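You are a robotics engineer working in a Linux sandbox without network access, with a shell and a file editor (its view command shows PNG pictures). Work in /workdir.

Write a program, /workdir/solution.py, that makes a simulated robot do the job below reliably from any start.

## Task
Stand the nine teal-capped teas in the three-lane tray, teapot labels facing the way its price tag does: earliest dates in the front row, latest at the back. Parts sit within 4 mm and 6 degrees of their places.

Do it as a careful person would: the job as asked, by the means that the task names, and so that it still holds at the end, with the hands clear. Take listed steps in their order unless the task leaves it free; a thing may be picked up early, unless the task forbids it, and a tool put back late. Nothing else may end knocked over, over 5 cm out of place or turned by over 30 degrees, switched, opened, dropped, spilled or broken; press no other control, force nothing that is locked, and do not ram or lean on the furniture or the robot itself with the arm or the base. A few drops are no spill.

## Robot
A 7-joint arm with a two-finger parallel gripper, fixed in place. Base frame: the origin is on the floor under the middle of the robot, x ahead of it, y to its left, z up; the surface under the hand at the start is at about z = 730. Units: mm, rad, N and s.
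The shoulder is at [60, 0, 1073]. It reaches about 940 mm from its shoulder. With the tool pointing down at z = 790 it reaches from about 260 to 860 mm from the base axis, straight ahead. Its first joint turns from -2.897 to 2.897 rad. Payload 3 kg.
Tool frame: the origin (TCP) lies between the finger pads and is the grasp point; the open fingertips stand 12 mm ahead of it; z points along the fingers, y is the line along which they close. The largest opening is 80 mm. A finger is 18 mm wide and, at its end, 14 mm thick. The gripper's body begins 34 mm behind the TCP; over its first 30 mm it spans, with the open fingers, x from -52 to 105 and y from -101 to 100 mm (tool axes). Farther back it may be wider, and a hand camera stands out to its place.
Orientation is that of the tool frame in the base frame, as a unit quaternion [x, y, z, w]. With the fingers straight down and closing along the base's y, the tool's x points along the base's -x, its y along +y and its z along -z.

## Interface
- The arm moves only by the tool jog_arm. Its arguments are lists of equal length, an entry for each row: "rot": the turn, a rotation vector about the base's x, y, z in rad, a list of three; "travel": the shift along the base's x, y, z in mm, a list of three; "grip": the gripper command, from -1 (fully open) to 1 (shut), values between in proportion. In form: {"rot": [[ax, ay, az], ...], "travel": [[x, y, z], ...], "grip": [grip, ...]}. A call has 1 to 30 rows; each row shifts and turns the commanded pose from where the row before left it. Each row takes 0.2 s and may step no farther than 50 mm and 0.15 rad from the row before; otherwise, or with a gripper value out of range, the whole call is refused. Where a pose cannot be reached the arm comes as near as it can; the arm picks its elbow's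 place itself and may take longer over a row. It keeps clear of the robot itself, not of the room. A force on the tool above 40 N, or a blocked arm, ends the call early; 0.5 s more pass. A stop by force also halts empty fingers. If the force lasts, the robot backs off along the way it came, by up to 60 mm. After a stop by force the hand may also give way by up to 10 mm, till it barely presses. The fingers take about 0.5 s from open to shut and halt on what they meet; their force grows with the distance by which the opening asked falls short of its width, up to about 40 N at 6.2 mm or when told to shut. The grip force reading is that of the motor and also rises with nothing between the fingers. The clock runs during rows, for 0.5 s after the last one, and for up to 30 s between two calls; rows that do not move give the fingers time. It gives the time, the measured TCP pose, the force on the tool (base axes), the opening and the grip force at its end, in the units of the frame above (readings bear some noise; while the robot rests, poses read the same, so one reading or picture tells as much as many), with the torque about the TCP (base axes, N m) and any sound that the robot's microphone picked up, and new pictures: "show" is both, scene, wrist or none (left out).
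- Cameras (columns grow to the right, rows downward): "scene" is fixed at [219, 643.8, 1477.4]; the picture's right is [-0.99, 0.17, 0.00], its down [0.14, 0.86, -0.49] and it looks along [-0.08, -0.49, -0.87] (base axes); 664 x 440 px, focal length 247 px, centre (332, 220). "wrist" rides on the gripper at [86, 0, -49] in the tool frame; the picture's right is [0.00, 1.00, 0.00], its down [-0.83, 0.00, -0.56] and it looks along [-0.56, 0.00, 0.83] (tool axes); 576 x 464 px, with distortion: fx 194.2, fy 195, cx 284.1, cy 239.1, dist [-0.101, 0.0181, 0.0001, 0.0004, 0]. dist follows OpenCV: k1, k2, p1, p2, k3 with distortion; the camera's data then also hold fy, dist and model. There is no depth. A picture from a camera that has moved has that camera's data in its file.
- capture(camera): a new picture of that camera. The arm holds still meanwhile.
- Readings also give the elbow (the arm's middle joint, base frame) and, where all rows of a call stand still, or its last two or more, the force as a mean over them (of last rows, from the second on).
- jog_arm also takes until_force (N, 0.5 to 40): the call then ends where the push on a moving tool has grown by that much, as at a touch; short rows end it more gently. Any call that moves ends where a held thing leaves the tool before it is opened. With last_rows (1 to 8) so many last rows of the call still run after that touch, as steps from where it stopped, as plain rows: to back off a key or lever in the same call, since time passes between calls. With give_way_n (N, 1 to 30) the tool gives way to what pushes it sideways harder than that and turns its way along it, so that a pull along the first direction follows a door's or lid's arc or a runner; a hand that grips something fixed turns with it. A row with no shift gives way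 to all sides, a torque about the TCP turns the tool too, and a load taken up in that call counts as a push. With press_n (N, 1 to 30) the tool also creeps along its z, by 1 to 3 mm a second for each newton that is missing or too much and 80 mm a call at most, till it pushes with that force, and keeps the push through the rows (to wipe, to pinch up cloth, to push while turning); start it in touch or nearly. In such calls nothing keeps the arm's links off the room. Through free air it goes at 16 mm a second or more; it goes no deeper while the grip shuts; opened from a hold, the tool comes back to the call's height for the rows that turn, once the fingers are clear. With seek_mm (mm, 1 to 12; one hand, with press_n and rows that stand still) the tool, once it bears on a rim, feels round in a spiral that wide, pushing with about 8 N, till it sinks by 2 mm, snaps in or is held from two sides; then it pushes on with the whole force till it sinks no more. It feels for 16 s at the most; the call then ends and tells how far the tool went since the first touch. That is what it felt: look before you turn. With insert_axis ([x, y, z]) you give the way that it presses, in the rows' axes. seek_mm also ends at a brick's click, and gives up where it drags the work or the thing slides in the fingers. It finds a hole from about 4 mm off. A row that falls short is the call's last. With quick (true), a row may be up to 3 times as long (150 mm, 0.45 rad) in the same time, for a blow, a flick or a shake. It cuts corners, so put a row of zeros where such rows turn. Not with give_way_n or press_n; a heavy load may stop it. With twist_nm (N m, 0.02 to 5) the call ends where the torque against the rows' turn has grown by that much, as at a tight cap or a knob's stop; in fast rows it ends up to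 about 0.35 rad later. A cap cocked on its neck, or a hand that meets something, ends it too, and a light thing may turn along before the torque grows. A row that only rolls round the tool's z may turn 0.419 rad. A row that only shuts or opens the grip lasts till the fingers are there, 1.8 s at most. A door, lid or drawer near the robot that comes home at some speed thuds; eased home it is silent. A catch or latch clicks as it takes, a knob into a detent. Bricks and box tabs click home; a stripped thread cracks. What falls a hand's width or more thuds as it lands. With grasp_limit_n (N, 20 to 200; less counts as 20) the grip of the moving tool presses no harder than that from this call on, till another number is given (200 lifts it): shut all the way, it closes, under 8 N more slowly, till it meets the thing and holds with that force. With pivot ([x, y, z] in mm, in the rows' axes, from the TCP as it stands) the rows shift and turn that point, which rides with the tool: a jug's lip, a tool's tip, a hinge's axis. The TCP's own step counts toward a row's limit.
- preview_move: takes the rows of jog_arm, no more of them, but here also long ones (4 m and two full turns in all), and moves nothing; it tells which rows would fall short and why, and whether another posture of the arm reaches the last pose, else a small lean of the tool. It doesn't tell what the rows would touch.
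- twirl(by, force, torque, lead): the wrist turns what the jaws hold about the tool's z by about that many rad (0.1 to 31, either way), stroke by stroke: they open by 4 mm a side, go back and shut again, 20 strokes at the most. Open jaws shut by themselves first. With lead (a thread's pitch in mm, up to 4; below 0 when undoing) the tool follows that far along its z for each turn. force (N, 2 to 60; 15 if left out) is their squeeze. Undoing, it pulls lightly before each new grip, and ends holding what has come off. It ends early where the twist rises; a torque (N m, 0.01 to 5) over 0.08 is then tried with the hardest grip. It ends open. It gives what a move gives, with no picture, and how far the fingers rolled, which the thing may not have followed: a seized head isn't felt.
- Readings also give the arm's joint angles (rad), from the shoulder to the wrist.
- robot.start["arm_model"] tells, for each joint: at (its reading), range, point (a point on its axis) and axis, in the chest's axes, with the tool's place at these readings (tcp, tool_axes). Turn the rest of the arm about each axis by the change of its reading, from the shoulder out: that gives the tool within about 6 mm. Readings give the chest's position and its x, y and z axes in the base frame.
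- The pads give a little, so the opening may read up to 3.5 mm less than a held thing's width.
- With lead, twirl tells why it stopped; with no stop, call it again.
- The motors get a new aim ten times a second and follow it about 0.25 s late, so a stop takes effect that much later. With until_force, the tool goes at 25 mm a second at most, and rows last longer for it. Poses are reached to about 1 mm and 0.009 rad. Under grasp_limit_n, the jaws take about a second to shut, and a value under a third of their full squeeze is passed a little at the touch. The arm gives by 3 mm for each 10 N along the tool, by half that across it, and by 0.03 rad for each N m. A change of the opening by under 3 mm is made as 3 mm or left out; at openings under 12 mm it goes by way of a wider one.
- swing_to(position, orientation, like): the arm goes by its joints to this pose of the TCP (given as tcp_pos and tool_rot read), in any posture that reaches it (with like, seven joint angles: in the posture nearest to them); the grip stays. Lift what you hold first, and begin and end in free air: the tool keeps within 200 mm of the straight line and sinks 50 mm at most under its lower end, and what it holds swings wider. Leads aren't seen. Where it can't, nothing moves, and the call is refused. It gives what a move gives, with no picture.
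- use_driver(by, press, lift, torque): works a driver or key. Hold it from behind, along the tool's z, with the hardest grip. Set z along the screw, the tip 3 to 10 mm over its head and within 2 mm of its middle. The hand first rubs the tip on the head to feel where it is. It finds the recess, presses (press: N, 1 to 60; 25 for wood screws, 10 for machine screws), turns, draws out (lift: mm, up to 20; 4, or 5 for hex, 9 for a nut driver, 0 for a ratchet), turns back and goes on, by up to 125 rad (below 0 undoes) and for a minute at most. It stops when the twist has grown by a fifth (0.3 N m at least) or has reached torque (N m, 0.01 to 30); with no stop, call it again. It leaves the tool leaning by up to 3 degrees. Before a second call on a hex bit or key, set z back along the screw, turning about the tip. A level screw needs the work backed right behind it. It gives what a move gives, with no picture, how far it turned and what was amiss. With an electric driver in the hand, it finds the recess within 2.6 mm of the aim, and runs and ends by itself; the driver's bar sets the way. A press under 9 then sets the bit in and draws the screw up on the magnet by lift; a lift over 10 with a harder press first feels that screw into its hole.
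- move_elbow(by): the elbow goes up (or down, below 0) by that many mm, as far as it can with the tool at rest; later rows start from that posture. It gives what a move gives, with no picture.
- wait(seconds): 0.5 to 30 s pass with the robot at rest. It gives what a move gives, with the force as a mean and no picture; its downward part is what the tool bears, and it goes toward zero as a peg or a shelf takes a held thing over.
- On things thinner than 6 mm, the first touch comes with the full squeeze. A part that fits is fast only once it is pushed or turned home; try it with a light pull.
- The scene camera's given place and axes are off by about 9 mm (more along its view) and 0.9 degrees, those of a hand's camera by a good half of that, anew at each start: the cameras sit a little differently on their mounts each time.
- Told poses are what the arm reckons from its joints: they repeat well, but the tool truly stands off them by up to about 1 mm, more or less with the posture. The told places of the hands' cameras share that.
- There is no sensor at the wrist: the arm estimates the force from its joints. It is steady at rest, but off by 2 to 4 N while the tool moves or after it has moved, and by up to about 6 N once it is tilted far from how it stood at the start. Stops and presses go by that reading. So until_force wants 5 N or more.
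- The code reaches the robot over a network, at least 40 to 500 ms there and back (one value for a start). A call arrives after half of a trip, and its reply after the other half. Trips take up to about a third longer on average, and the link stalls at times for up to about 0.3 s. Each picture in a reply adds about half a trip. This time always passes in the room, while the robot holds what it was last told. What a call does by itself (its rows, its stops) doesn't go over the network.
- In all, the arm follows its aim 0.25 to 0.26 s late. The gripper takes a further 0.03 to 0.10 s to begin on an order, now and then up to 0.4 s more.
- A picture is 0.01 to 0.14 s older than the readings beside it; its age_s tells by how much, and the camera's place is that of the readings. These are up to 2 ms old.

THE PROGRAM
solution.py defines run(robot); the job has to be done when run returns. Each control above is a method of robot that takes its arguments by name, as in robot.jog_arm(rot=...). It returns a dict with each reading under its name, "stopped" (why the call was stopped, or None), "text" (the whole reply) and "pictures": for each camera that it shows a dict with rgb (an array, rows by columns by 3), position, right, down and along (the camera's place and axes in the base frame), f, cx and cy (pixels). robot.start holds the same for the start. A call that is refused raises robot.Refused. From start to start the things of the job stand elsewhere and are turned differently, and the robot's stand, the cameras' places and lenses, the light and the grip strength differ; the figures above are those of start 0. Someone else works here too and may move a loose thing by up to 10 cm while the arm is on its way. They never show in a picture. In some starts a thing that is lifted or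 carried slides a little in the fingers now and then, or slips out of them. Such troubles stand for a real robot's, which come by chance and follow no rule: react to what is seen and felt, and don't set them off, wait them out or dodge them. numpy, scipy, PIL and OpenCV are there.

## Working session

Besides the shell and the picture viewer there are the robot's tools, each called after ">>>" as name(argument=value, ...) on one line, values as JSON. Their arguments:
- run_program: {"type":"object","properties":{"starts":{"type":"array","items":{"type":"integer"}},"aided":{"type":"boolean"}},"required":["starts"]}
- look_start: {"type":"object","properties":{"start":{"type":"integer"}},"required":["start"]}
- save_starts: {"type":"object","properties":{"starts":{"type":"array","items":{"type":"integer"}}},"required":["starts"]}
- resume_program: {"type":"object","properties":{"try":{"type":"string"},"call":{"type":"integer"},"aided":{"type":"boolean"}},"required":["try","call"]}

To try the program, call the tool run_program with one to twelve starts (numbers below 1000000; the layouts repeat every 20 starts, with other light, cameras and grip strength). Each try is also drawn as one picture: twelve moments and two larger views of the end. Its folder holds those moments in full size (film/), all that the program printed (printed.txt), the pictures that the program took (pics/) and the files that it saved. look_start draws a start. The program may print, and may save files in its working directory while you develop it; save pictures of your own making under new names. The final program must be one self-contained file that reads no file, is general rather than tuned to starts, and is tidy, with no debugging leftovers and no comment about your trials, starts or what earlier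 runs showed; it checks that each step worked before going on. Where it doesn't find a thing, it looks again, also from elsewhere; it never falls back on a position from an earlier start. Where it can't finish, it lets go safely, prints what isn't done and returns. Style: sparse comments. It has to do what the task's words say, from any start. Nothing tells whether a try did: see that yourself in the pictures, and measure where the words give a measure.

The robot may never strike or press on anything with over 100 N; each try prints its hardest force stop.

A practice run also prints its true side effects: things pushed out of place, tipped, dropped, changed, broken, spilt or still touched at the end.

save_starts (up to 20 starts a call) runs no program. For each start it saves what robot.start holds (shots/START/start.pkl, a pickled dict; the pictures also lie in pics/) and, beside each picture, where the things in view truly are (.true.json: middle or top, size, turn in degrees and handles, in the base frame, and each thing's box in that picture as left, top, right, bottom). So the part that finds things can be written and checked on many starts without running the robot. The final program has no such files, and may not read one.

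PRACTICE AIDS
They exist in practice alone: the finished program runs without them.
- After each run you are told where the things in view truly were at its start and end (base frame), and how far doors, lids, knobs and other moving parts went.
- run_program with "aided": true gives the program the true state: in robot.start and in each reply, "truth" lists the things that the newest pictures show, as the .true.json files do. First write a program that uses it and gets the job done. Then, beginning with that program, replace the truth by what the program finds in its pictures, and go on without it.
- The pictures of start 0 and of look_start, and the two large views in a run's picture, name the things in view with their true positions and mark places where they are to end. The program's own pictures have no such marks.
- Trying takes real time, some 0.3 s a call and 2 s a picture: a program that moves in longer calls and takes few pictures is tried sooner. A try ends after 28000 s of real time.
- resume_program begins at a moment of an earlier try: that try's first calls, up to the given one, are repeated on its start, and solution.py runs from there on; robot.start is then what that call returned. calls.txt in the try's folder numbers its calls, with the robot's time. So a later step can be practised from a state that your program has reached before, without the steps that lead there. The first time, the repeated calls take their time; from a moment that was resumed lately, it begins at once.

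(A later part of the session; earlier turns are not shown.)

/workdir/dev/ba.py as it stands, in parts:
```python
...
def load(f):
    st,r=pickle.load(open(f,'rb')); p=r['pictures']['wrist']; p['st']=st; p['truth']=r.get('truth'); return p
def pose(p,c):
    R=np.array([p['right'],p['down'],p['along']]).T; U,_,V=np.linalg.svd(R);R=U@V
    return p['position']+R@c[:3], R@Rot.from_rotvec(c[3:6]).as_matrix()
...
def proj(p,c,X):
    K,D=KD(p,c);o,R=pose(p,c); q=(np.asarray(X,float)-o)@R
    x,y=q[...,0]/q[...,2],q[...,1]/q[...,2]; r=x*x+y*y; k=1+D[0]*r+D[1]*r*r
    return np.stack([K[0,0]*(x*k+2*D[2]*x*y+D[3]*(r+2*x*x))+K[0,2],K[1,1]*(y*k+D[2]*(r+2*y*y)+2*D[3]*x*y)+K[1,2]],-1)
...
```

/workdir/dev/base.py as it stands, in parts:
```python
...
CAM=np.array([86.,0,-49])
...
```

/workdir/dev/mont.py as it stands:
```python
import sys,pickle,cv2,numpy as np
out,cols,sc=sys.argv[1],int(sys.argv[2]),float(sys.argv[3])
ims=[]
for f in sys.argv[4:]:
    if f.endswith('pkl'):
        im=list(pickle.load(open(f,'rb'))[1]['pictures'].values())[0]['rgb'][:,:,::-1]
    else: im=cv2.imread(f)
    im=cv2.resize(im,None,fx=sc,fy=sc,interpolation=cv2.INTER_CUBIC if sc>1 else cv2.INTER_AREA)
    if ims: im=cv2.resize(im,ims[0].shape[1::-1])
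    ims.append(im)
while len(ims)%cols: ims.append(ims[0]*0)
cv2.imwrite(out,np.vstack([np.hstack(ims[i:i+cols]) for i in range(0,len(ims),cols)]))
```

>>> run_program(starts=[0], aided=true)

```text
start 0: the program ran to its end; ended at 84 s after 83 calls; force stops 0; side effects: none; picture: runs/004_start0/film.png
truly, at the start (base frame, mm): teal-capped tea bottle middle [261.0, 689.0, 807.0], turned 149.0 degrees; teal-capped tea bottle middle [319.0, 619.0, 807.0], turned 24.0 degrees; teal-capped tea bottle middle [376.0, 548.0, 807.0], turned 109.0 degrees; teal-capped tea bottle middle [222.0, 598.0, 807.0], turned -171.0 degrees; teal-capped tea bottle middle [279.0, 528.0, 807.0], turned 134.0 degrees; teal-capped tea bottle middle [635.0, 286.0, 807.0], turned 168.0 degrees; teal-capped tea bottle middle [757.0, 176.0, 807.0], turned -17.0 degrees; teal-capped tea bottle middle [674.0, 132.0, 807.0], turned 128.0 degrees; teal-capped tea bottle middle [600.0, 200.0, 807.0], turned 68.0 degrees; teal bottle cap middle [600.0, 200.0, 875.0], turned 68.0 degrees; teal bottle cap middle [635.0, 286.0, 875.0], turned 168.0 degrees; three-lane tray middle [505.0, 406.0, 753.0], turned -45.0 degrees; teal bottle cap middle [376.0, 548.0, 875.0], turned 109.0 degrees; teal bottle cap middle [279.0, 528.0, 875.0], turned 134.0 degrees; teal bottle cap middle [674.0, 132.0, 875.0], turned 128.0 degrees; teal bottle cap middle [319.0, 619.0, 875.0], turned 24.0 degrees
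truly, at the end (base frame, mm): teal-capped tea bottle middle [261.0, 689.0, 807.0], turned 149.0 degrees; teal-capped tea bottle middle [319.0, 619.0, 807.0], turned 24.0 degrees; teal-capped tea bottle middle [376.0, 548.0, 807.0], turned 109.0 degrees; teal-capped tea bottle middle [222.0, 598.0, 807.0], turned -171.0 degrees; teal-capped tea bottle middle [463.0, 365.0, 812.0], turned 134.0 degrees; teal-capped tea bottle middle [635.0, 286.0, 807.0], turned 168.0 degrees; teal-capped tea bottle middle [757.0, 176.0, 807.0], turned -17.0 degrees; teal-capped tea bottle middle [674.0, 132.0, 807.0], turned 128.0 degrees; teal-capped tea bottle middle [600.0, 200.0, 807.0], turned 68.0 degrees; teal bottle cap middle [463.0, 365.0, 881.0], turned 134.0 degrees; teal bottle cap middle [635.0, 286.0, 875.0], turned 168.0 degrees; teal bottle cap middle [376.0, 548.0, 875.0], turned 109.0 degrees; three-lane tray middle [505.0, 406.0, 753.0], turned -45.0 degrees; teal bottle cap middle [600.0, 200.0, 875.0], turned 68.0 degrees; teal bottle cap middle [319.0, 619.0, 875.0], turned 24.0 degrees; teal bottle cap middle [674.0, 132.0, 875.0], turned 128.0 degrees
64.3, 880.2]
tool_rot: [-0.382, 0.924, -0.001, 0.001]
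contact_force: [0.4, 0.3, 1.4]
mean force: [0.38, 0.36, 0.98]
ft_torque: [0.08, 0.04, -0.09]
opening: 79.6
grasp_force: 0.1
joint angles: [0.84, 0.281, -0.101, 2.251, 0.044, 0.611, -0.077]
elbow: [177.2, 117.9, 1354.0]
joints allow a turn about the tool's z of: [2.793, -4.189]
chest position: [0.0, -0.1, 1072.9]
chest axes: [[1.0, 0.0, 0.0], [0.0, 1.0, 0.0], [0.0, 0.0, 1.0]]
go [463. 364. 951.] [462.6, 363.6, 951.2] None [0.833, 0.143, -0.099, 2.222, 0.024, 0.778, -0.07] [0.5, 0.7, 0.8] 79.6 0.0 53.7
go [396. 297. 911.] [395.8, 296.1, 910.9] None [0.819, -0.017, -0.098, 2.567, 0.003, 0.592, -0.066] [0.7, 0.5, 1.6] 79.6 0.0 55.3
go [389. 290. 801.] [389.4, 290.9, 801.0] None [0.796, 0.278, -0.061, 2.585, 0.049, 0.279, -0.096] [0.4, 0.2, 1.0] 79.6 0.1 56.8
go [426. 327. 828.] [425.9, 327.3, 827.8] None [0.545, 0.367, 0.188, 2.665, 0.075, -0.384, -0.155] [-1.6, -1.0, 2.1] 79.6 0.2 58.6
go [450. 351. 858.] [451.0, 351.2, 858.4] None [0.504, 0.403, 0.215, 2.627, 0.016, -0.569, -0.134] [-1.9, -1.7, 1.2] 79.6 0.1 60.7
go [454. 355. 908.] [453.7, 354.9, 908.0] None [0.485, 0.244, 0.241, 2.656, 0.009, -0.454, -0.096] [-1.3, -1.5, 0.4] 79.6 0.0 62.8
go [453. 354. 939.] [452.8, 352.9, 938.8] None [0.497, 0.059, 0.232, 2.494, 0.009, 0.288, -0.065] [-0.3, -0.8, 0.7] 79.6 0.1 64.4
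go [451. 364. 938.] [450.8, 364.4, 937.8] None [0.735, 0.086, 0.03, 2.421, -1.196, 0.442, 1.827] [0.0, 0.1, 0.1] 79.6 0.0 66.6
go [455. 372. 938.] [454.5, 371.6, 938.7] None [1.511, 0.269, -0.627, 2.183, -0.564, 0.892, 2.066] [-0.4, -0.6, -1.9] 79.6 0.1 68.8
go [446. 347. 911.] [446.0, 347.0, 910.8] None [1.054, 0.166, -0.318, 2.332, 0.079, 0.648, -0.105] [0.8, 0.2, 2.2] 79.6 0.1 72.2
go [463. 352. 938.] [463.5, 351.4, 937.7] None [0.777, 0.096, -0.103, 2.4, 1.121, 0.524, -1.861] [0.1, -1.8, 2.6] 79.6 0.0 74.5
go [471. 356. 938.] [469.8, 355.4, 938.4] None [0.742, 0.257, -0.195, 2.117, 0.737, 1.07, -2.271] [0.8, 0.0, 3.8] 79.6 0.2 76.7
go [474. 364. 928.] [474.1, 363.4, 928.5] None [0.738, 0.415, -0.126, 1.85, 0.346, 1.321, -2.69] [1.6, 0.3, 2.0] 79.6 0.0 78.8
go [470. 371. 928.] [470.1, 371.7, 928.8] None [0.806, 0.476, -0.072, 1.735, 0.003, 1.429, -3.196] [1.0, 0.3, 1.3] 79.6 0.0 81.0
go [477. 378. 878.] [477.9, 378.7, 877.9] None [0.822, 0.583, -0.091, 1.709, 0.021, 1.353, -3.204] [1.7, 1.1, 1.7] 79.6 0.1 82.4
go [480. 381. 951.] [479.0, 380.5, 951.5] None [0.812, 0.204, -0.077, 2.136, 0.023, 0.805, -3.204] [0.9, 0.8, 1.6] 79.6 0.0 84.2
```

```bash
cd /workdir; grep -v -e ^go -e chest -e elbow -e joint runs/004_start0/printed.txt; python3 dev/ba.py runs/004_start0; cd runs/004_start0;  python3 ../../dev/mont.py ../../dev/m.png 3 1.1 g1.pkl g3.pkl g7.pkl h04.pkl h13.pkl t12.pkl
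```

```text
clock: 39.9
tcp_pos: [278.4, 527.2, 874.8]
tool_rot: [-0.381, 0.925, 0.0, 0.0]
contact_force: [-0.1, -0.6, 1.2]
mean force: [-0.14, -0.56, 1.21]
ft_torque: [0.13, 0.09, -0.15]
opening: 39.6
grasp_force: 40.0
clock: 43.0
tcp_pos: [279.5, 528.5, 951.1]
tool_rot: [-0.386, 0.923, 0.0, 0.001]
contact_force: [-0.1, 0.4, -0.3]
mean force: [-0.16, 0.41, -0.32]
ft_torque: [0.03, -0.04, -0.1]
opening: 39.6
grasp_force: 40.6
clock: 50.8
tcp_pos: [461.9, 364.3, 880.2]
tool_rot: [-0.382, 0.924, -0.001, 0.001]
contact_force: [0.3, 0.4, -1.1]
ft_torque: [0.04, 0.05, -0.08]
opening: 39.6
grasp_force: 39.8
stopped in row 13: the force on the tool changed by as much as was asked; the commanded pose now lies on the row's line, as far along as the tool got
clock: 52.4
tcp_pos: [461.9, 364.3, 880.2]
tool_rot: [-0.382, 0.924, -0.001, 0.001]
contact_force: [0.4, 0.3, 1.4]
mean force: [0.38, 0.36, 0.98]
ft_torque: [0.08, 0.04, -0.09]
opening: 79.6
grasp_force: 0.1
[-0.605   1.3599  1.5373  0.0022  0.0008  0.0014] 12148 0.27326652056352974
[-0.7694  1.3235  1.3078  0.0028 -0.0006  0.0015  0.2959  0.217  -0.4509
 -0.2001 -0.0003] 12148 0.2729487947320541
```

View /workdir/dev/m.png

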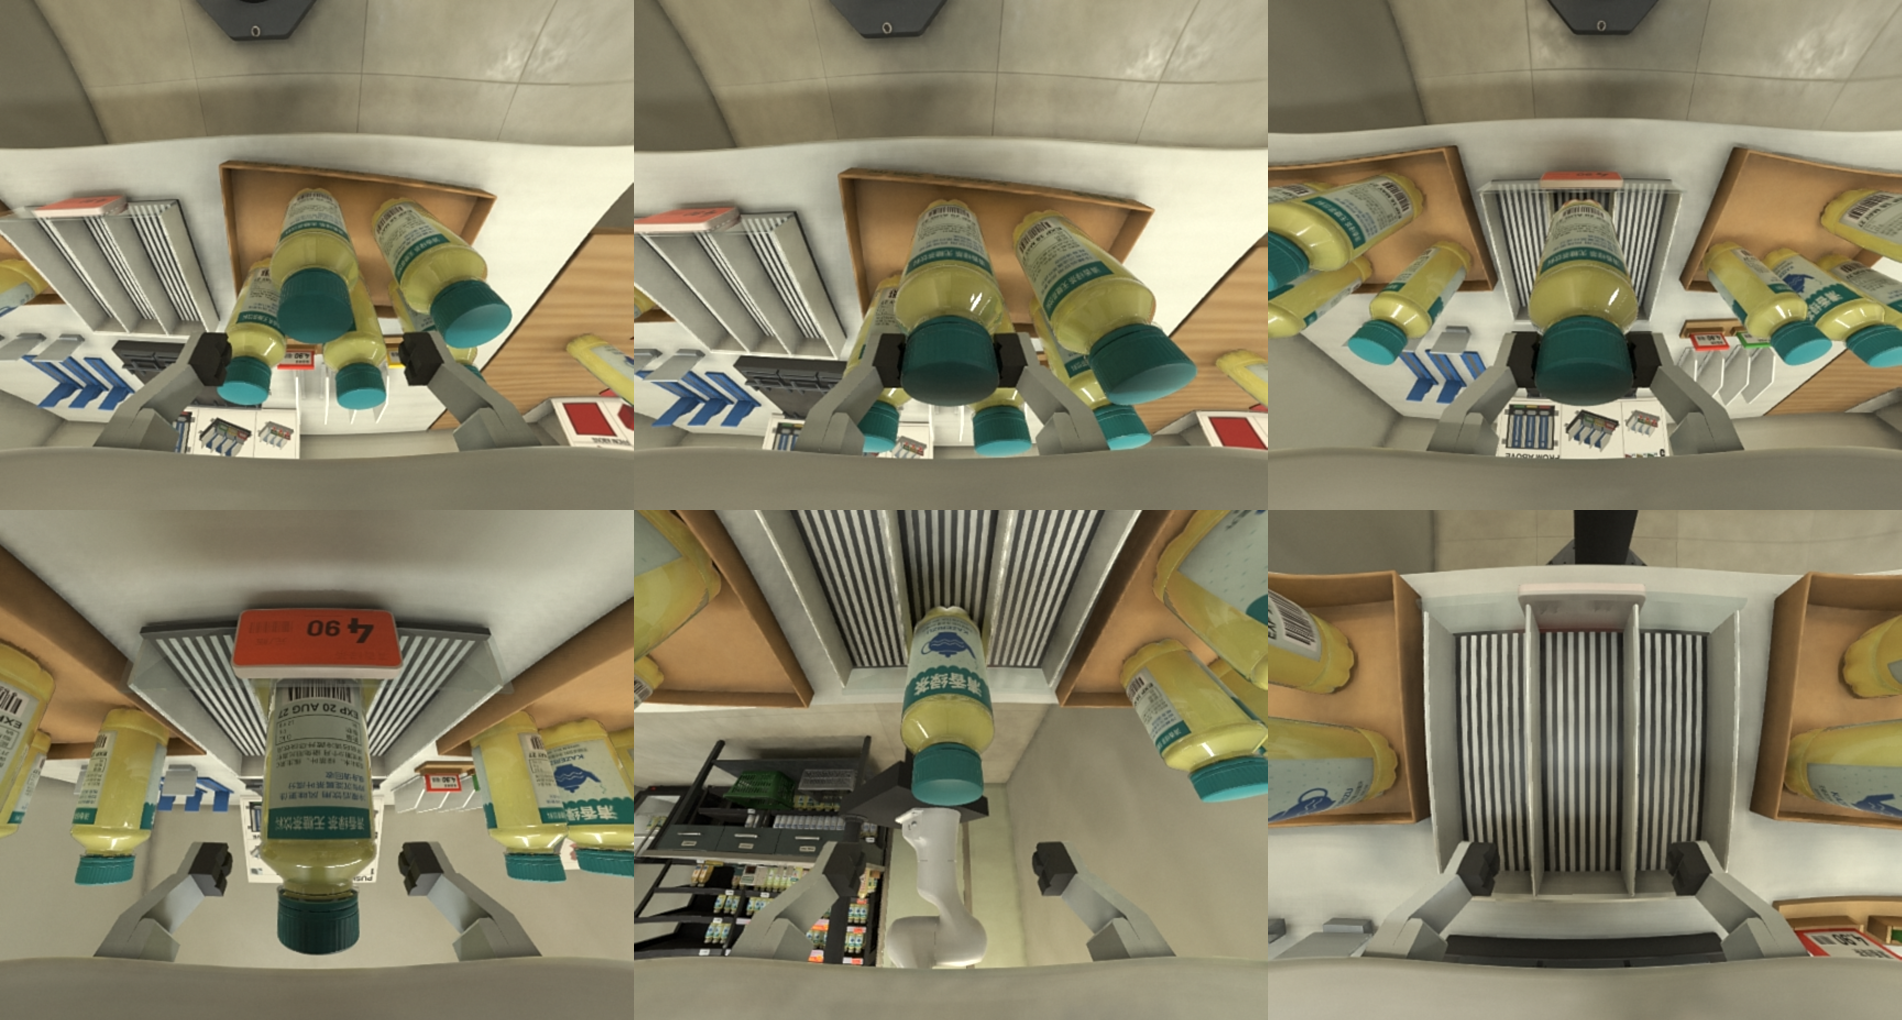

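```bash
cd /workdir; cat > dev/meas.py <<'E'
import sys; sys.path.insert(0,'dev')
from ba import *
D='runs/004_start0/';c=np.load(D+'c.npy')
T=np.array([505,406,0.]);ex=np.array([1,-1,0])/2**.5;ey=np.array([1,1,0])/2**.5
def samp(p,X):
    uv=proj(p,c,X).astype(np.float32);return cv2.remap(p['rgb'],uv[...,0],uv[...,1],cv2.INTER_CUBIC)
def W(x,y,z): 
    x,y,z=np.broadcast_arrays(x,y,z);return T+x[...,None]*ex+y[...,None]*ey+z[...,None]*np.array([0,0,1.])
if __name__=='__main__':
    g=np.arange(-110,110,.25);x,y=np.meshgrid(g,-g)
    P=[load(D+f't{k:02d}.pkl') for k in range(15)]
    ims=[]
    for z in(739.3,770):
        im=np.mean([samp(P[k],W(x,y,z)) for k in(1,3,7,11,12,13)],0).astype(np.uint8)
        for v in range(-100,101,10):
            i=int((v+110)*4);cv2.line(im,(i,0),(i,10 if v%50 else 25),(255,0,0));cv2.line(im,(0,i),(10 if v%50 else 25,i),(255,0,0))
        ims.append(im)
    cv2.imwrite('dev/m.png',np.hstack(ims)[:,:,::-1])
    # cross sections
    zs=np.arange(790,725,-.125);g=np.arange(-110,110,.125)
    x,z=np.meshgrid(g,zs)
    A=np.array([np.mean([samp(p,W(x,y,z)) for y in range(-50,30,8)],0) for p in P])
    B=np.array([np.mean([samp(p,W(y,x,z)) for y in (-75,-70,-65,-60,-55,55,60,65,70,75)],0) for p in P])
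    C=np.array([np.mean([samp(p,W(y,x,z)) for y in range(-20,21,4)],0) for p in P])
    o=[]
    for S in(A,B,C):
        im=np.clip(S.std(0)*5,0,255).astype(np.uint8) if S is not A else S.mean(0).astype(np.uint8)
        for v in range(-100,101,10):
            i=int((v+110)*8);cv2.line(im,(i,0),(i,10 if v%50 else 25),(255,0,0))
        for v in range(730,790,10):cv2.line(im,(0,(790-v)*8),(25,(790-v)*8),(255,0,0))
        o.append(im)
    cv2.imwrite('dev/m2.png',np.vstack(o)[:,:,::-1])
E
python3 dev/meas.py
```

```text
(no output)
```

View /workdir/dev/m.png

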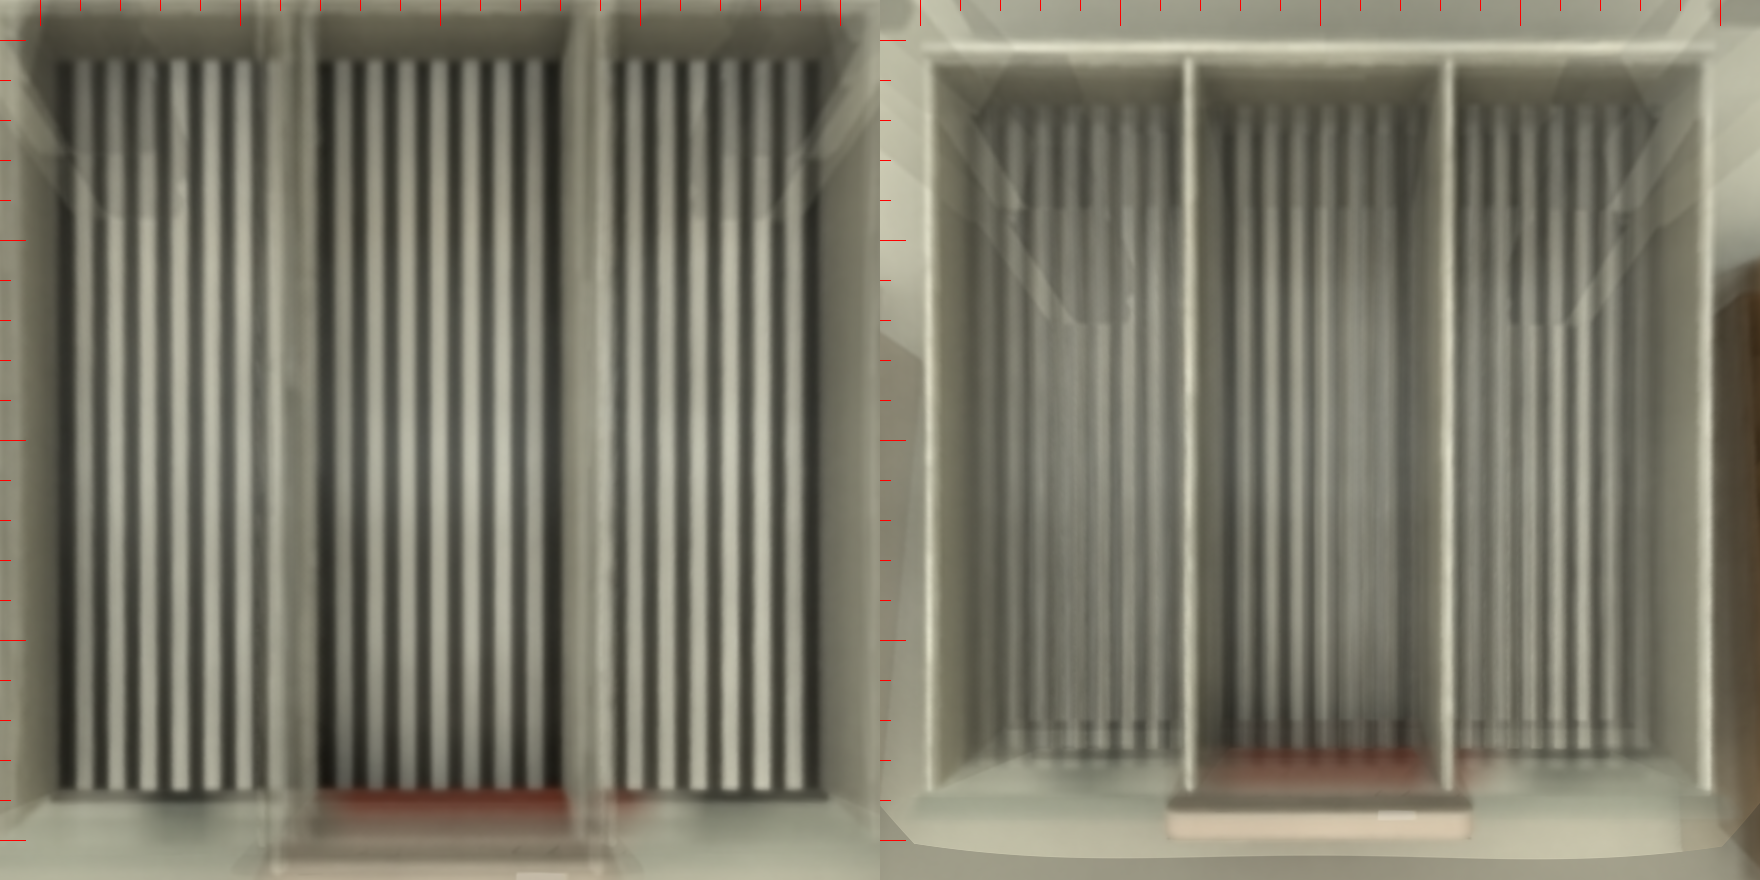

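View /workdir/dev/m2.png

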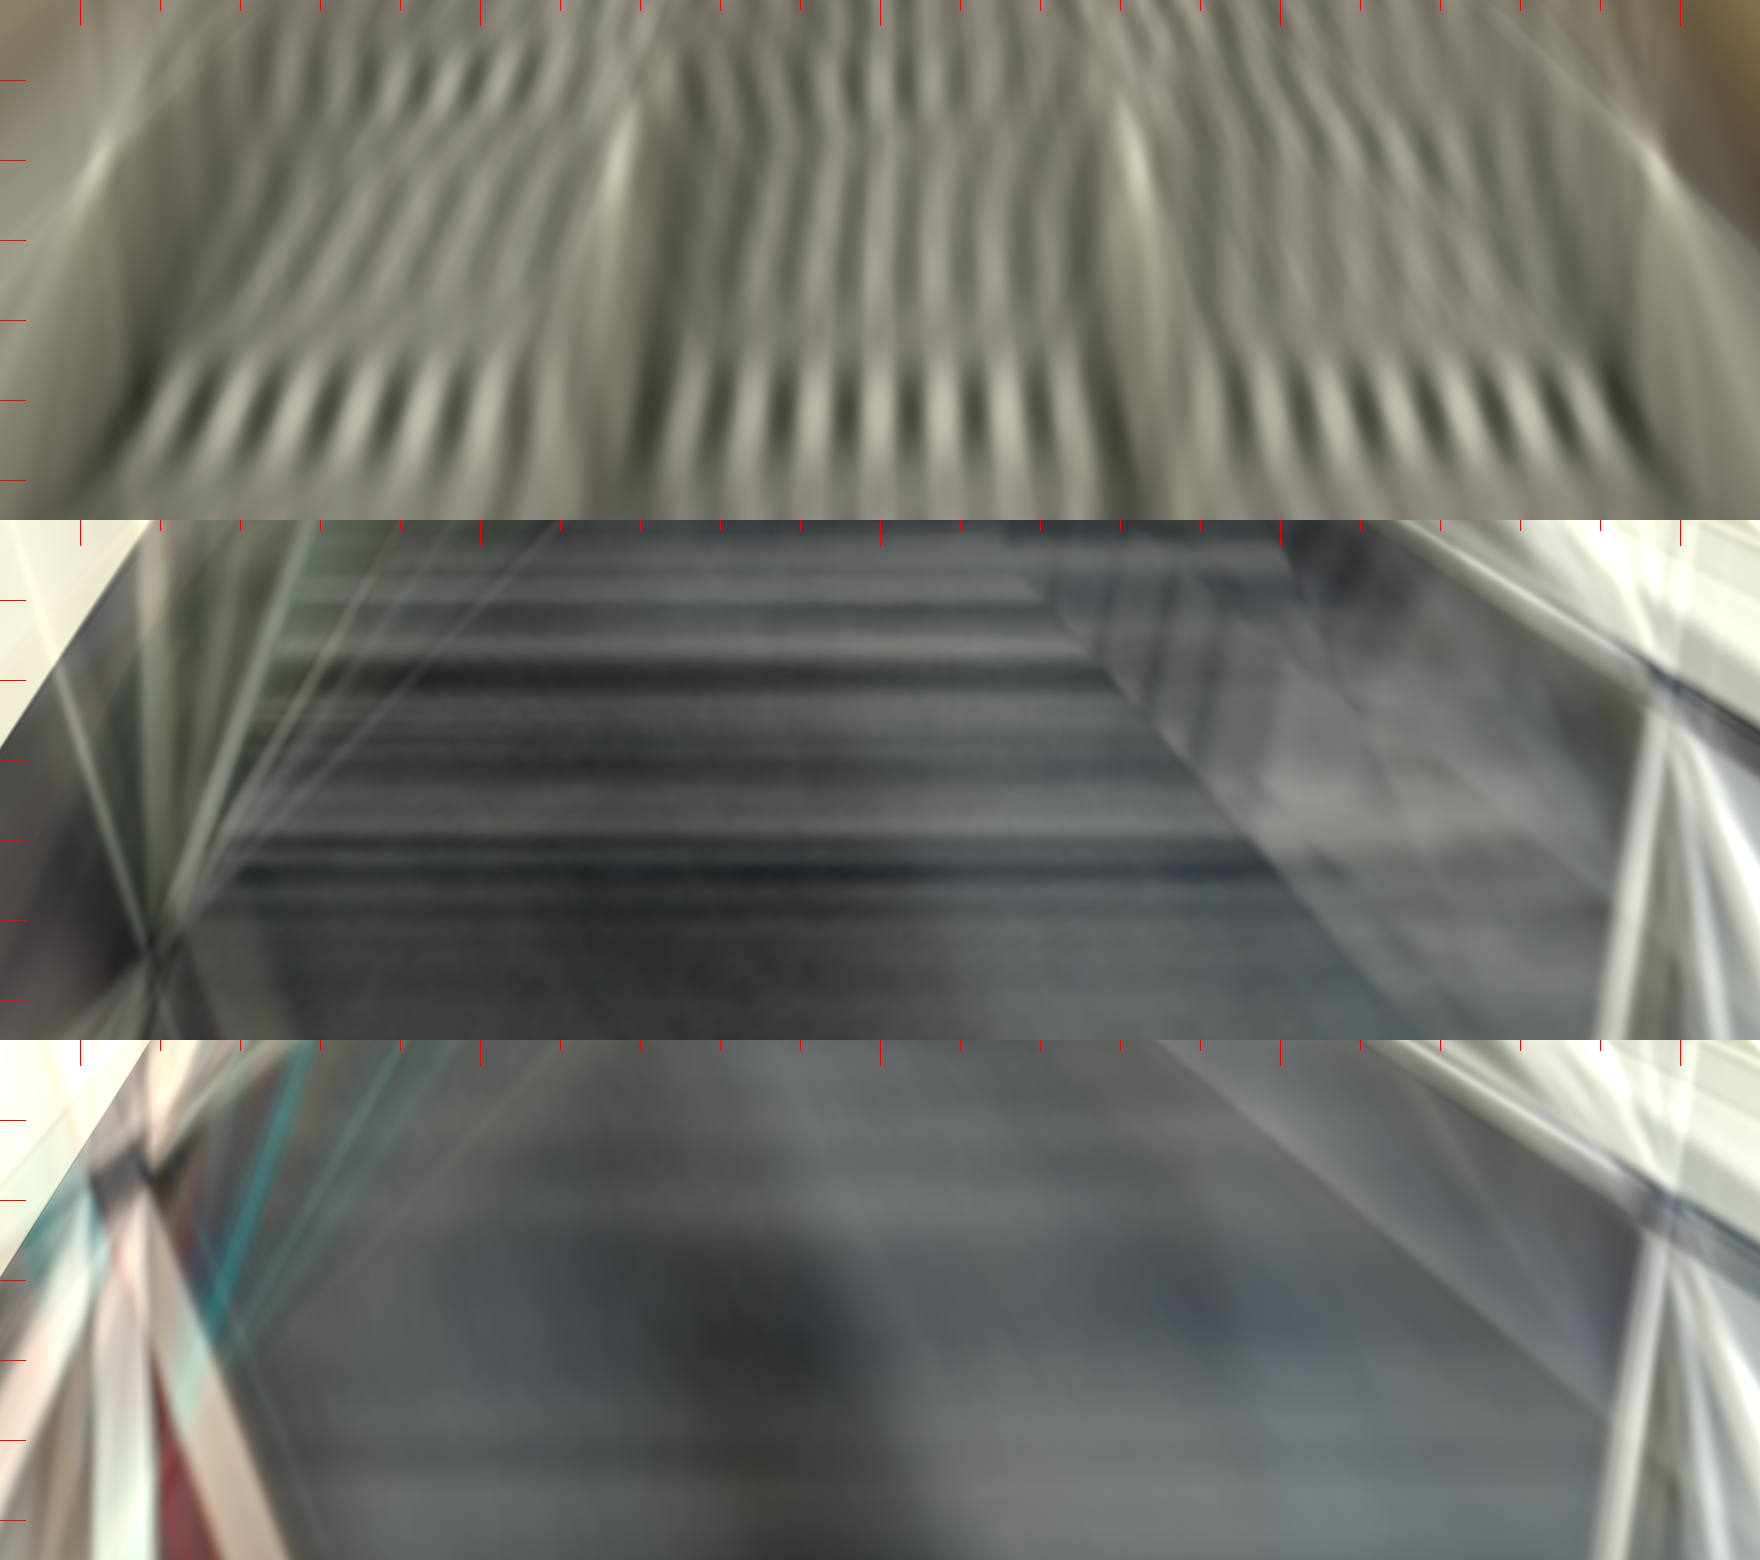

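```bash
cd /workdir; cat > dev/meas2.py <<'E'
import sys; sys.path.insert(0,'dev')
from meas import *
P=[load(D+f'h{k:02d}.pkl') for k in range(16)]
B=np.array([462.3,364.4,739.])
o=[]
for k in(3,4,14,7,10):
    p=P[k];d=B-pose(p,c)[0];d[2]=0;L=np.linalg.norm(d);d/=L;n=np.array([d[1],-d[0],0])
    r,z=np.meshgrid(np.arange(-35,35,.2),np.arange(160,-5,-.2))
    X=B+(r*np.sqrt(1-(r/L)**2))[...,None]*n-(r*r/L)[...,None]*d+z[...,None]*np.array([0,0,1.])
    im=samp(p,X)
    for v in range(-30,31,10):im[::6,(v+35)*5]=(255,0,0)
    for v in range(0,160,10):im[(160-v)*5,::6]=(255,0,0)
    o.append(im)
cv2.imwrite('dev/m.png',np.hstack(o)[:,:,::-1])
th,z=np.meshgrid(np.radians(np.arange(-90,270,.2)),np.arange(120,0,-.2))
a=th+np.radians(134-90)
N=np.stack([np.cos(a),np.sin(a),0*a],-1);X=B+28*N+z[...,None]*np.array([0,0,1.])
S=0;Wt=0
for k in (4,5,7,8,10,11,12,13,14):
    v=pose(P[k],c)[0]-X;d=np.linalg.norm(v,axis=-1);w=(np.clip((v*N).sum(-1)/d,0,1)*(100/d)**2)**6
    S=S+w[...,None]*samp(P[k],X);Wt=Wt+w[...,None]
im=np.clip(1.3*S/(Wt+1e-30),0,255).astype(np.uint8)
for v in range(0,360,10):im[:8 if v%90 else 30,v*5]=(255,0,0)
for v in range(0,120,10):im[v*5,::20]=(255,0,0)
cv2.imwrite('dev/m2.png',im[:,:,::-1])
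E
python3 dev/meas2.py
```

```text
(no output)
```

View /workdir/dev/m.png

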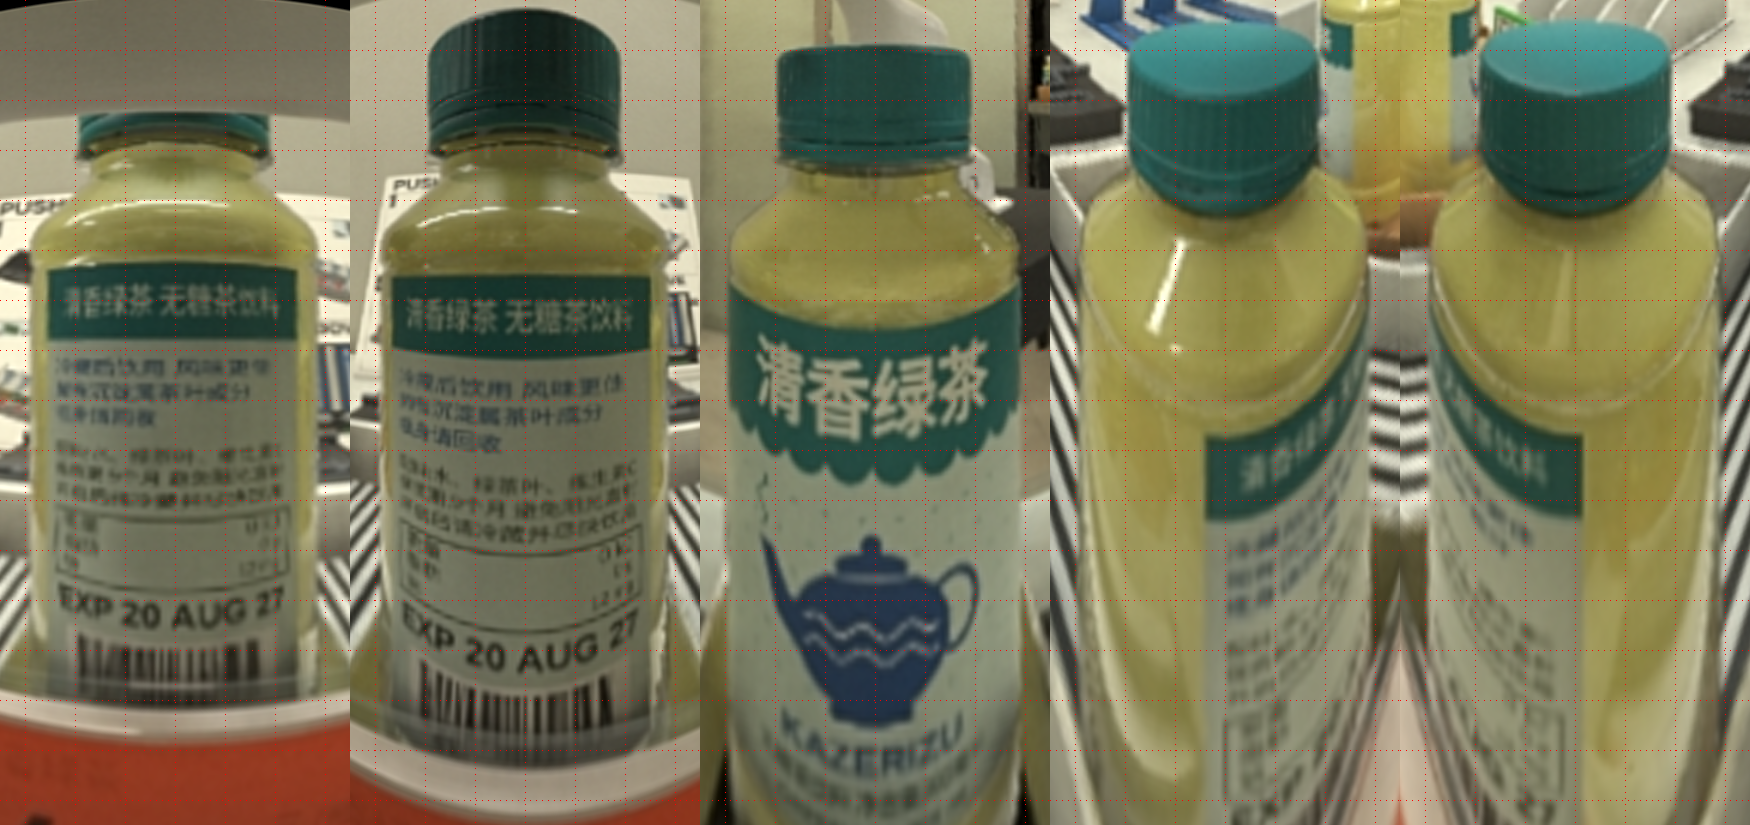

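View /workdir/dev/m2.png

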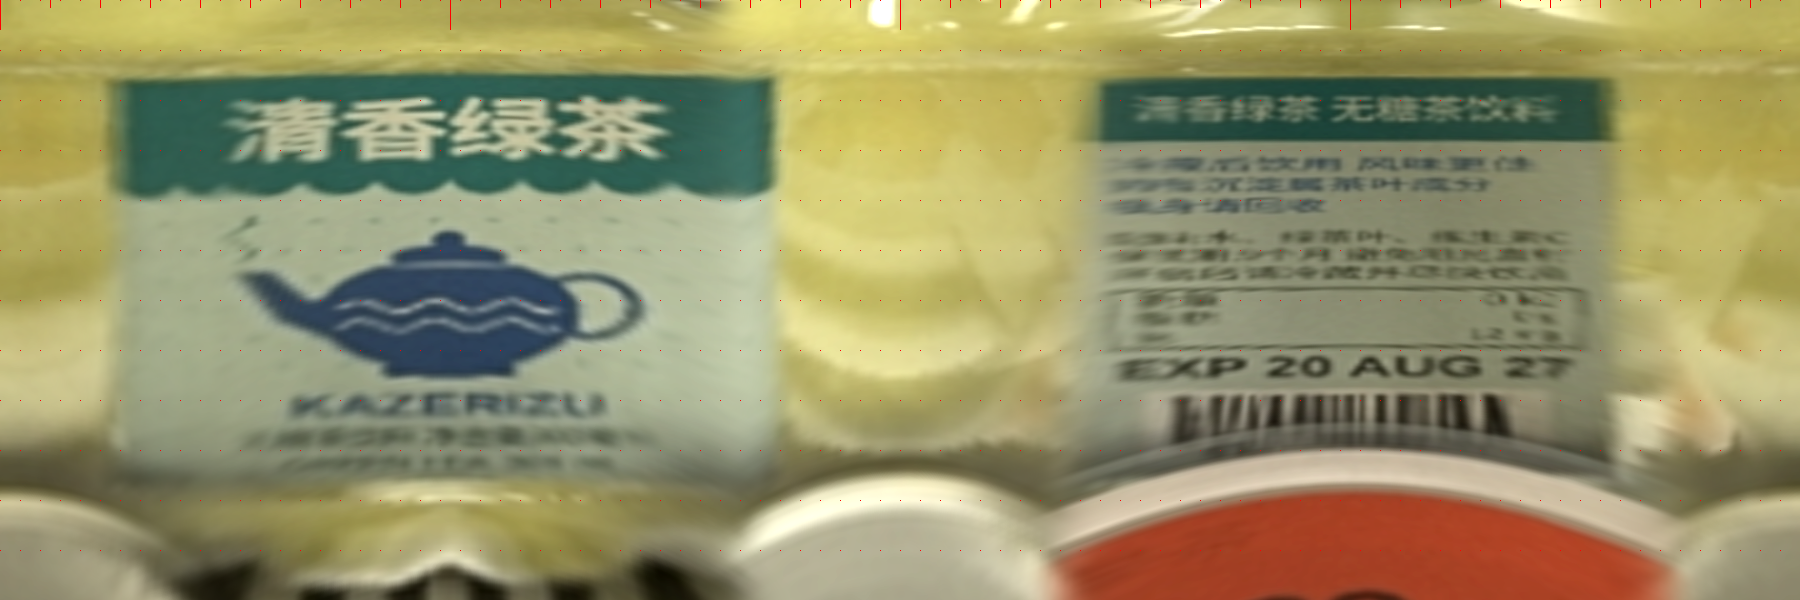

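```bash
cd /workdir; cat > solution.py <<'E'
import numpy as np, cv2, pickle
from scipy.spatial.transform import Rotation as Rot
DOWN=np.diag([-1.,1,-1]); CAM=np.array([86.,0,-49]); rad=np.radians
def ori(psi,t): return Rot.from_euler('ZY',[psi,-t]).as_matrix()@DOWN
def wrap(a): return (a+np.pi)%(2*np.pi)-np.pi
def U(a): return np.array([np.cos(a),np.sin(a),0])
class H:
    def __init__(s,robot):
        s.r=robot; s.st=robot.start; s.p=np.array(s.st['tcp_pos']); s.psi=0.; s.t=0.; s.g=-1; s.n=0
    def go(s,p,psi=None,t=0.,step=45,**k):
        psi=s.psi if psi is None else psi
        d=np.array(p)-s.p
        n=int(max(1,np.ceil(np.linalg.norm(d)/step),np.ceil(np.hypot(psi-s.psi,t-s.t)/.14)))
        Rs=[ori(s.psi+(psi-s.psi)*f,s.t+(t-s.t)*f) for f in np.linspace(0,1,n+1)]
        rot=[list(Rot.from_matrix(b@a.T).as_rotvec()) for a,b in zip(Rs,Rs[1:])]
        for i in range(0,n,30):
            m=len(rot[i:i+30]); s.st=s.r.jog_arm(rot=rot[i:i+30],travel=[list(d/n)]*m,grip=[s.g]*m,**k)
            if s.st['stopped']: break
        s.p=np.array(p,float);s.psi=psi;s.t=t
        R=Rot.from_quat(s.st['tool_rot']).as_matrix()
        e=s.st['tcp_pos']-s.p; er=Rot.from_matrix(R@ori(psi,t).T).as_rotvec()
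        print('go',np.round(p),np.round(e,1),np.round(er*1000),s.st['joint angles'],s.st['contact_force'],s.st['opening'],s.st['clock'],s.st['stopped'])
        if s.st['stopped'] or np.linalg.norm(e)>4 or np.linalg.norm(er)>.03:
            if not k: print('ODD',s.st['text'])
            s.p=np.array(s.st['tcp_pos']); a=Rot.from_matrix(R@DOWN).as_euler('ZYX'); s.psi=psi+wrap(a[0]-psi); s.t=-a[1]
            if abs(a[2])>.01: s.r.jog_arm(rot=[list(np.clip(Rot.from_matrix(ori(s.psi,s.t)@R.T).as_rotvec(),-.08,.08))],travel=[[0,0,0]],grip=[s.g])
    def grip(s,g):
        s.g=g; s.st=s.r.jog_arm(rot=[[0,0,0]],travel=[[0,0,0]],grip=[g]); print('grip',g,s.st['opening'],s.st['grasp_force'],s.st['contact_force'],s.st['tcp_pos'])
    def pic(s,name,cam='wrist'):
        r=s.r.capture(camera=cam); s.n+=1
        pickle.dump((s.st,r),open(f'{s.n:03d}{name}.pkl','wb'))
        b=[t for t in r['truth'] if t['name']=='teal-capped tea bottle']
        new=[(t['centre'],t['yaw'],t['tilt']) for t in b]
        print('pic',s.n,name,len(b),[x for x in new if x not in getattr(s,'old',[])]); s.old=new
        return b
def fit(psi,p):
    az=np.arctan2(p[1],p[0]-60); return az+.785+np.clip(wrap(psi-az-.785),-2.7,2.7)
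def run(robot):
    h=H(robot); B=h.pic('s')
    C=np.array([b['centre'] for b in B]); C[:,2]=0
    def look(P,d,z,psi,t,name):
        h.go(np.array([P[0],P[1],z])-d*U(psi)-ori(psi,t)@CAM,psi,t); return h.pic(name)
    L,R=C[:5].mean(0),C[5:].mean(0);M=(L+R)/2
    az=lambda p:np.arctan2(p[1],p[0]-60)
    look(M,160,1120,az(M),0,'s')
    r=robot.capture(camera='wrist');T=[t for t in r['truth']+robot.start['truth'] if t['name']=='three-lane tray']
    look(L,110,1060,az(L)-1,-.1,'s');look(L,110,1060,az(L)+1.5,-.1,'s')
    look(M,40,1010,az(M)+1.6,-.3,'s');look(M,130,1030,az(M)+3.1,0,'s')
    look(R,110,1060,az(R)+1,-.1,'s');look(R,110,1060,az(R)-1.5,-.1,'s');look(M,170,980,az(M)-1.5,.3,'s');look(M,50,1000,az(M),-.4,'s')
    r=robot.capture(camera='wrist');T+=[t for t in r['truth'] if t['name']=='three-lane tray']
    T=T[0];print('TRAY',T); ty=rad(T['yaw']);Tc=np.array([*T['centre'][:2],0])+3.8*U(ty+np.pi/2)
    for i,b in enumerate(B):
        a=rad(b['yaw']-90)
        for k,o in enumerate((-.5,.1,.7)):
            psi=fit(a+o,C[i])
            if k==0 or abs(psi-h.psi)>1.5: h.go([*h.p[:2],950]);h.go(C[i]+[0,0,950],psi)
            look(C[i],118,917,psi,.45,f'd{i}')
    h.go([*h.p[:2],950])
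    for k,i in enumerate((4,3,2,1,0,8,7,5,6)):
        S=Tc+64.7*(k%3-1)*U(ty)+60.3*(1-k//3)*U(ty+np.pi/2)
        for it in range(3):
            b=B[i];c=np.array([*b['centre'][:2],0]);turn=ty-rad(b['yaw'])
            opts=[]
            for q in range(4):
                e=ty+np.pi/4+q*np.pi/2
                m0,m1=wrap(e-turn-az(c)-.785),wrap(e-az(S)-.785)
                opts.append((max(abs(m0),abs(m1)),az(c)+.785+m0,az(S)+.785+m1))
            _,p0,p1=min(opts)
            h.go(c+[0,0,940],p0);B=h.pic(f'p{i}')
            if B[i]['centre']==b['centre']: break
        if B[i]['tilt']>5: continue
        h.go(c+[0,0,b['foot_top_z'][0]+139],step=25);h.grip(1);h.pic(f'g{i}')
        h.go(c+[0,0,1045],step=35);h.pic(f'l{i}')
        h.go(S+[0,0,1045],p1)
        h.go(S+[0,0,920],step=30);B=h.pic(f'c{i}')
        if h.st['opening']<30:
            print('LOST');h.grip(-1);h.go(S+[0,0,1045]);B=h.pic('x');h.pic('y','scene');continue
        for _ in range(2): h.go(h.p+(S+[0,0,920]-h.st['tcp_pos'])); print('  resid',np.round(S+[0,0,920]-h.st['tcp_pos'],1))
        h.go(h.p-[0,0,48],step=5,until_force=6)
        h.grip(.3-.7);h.go(S+[0,0,950],step=25);h.g=-1;B=h.pic(f'v{i}');print('TARGET',np.round(S,1),B[i])
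E
df -h /workdir | tail -1
```

```text
/dev/vda        252G  1.5G   80G   2% /
```

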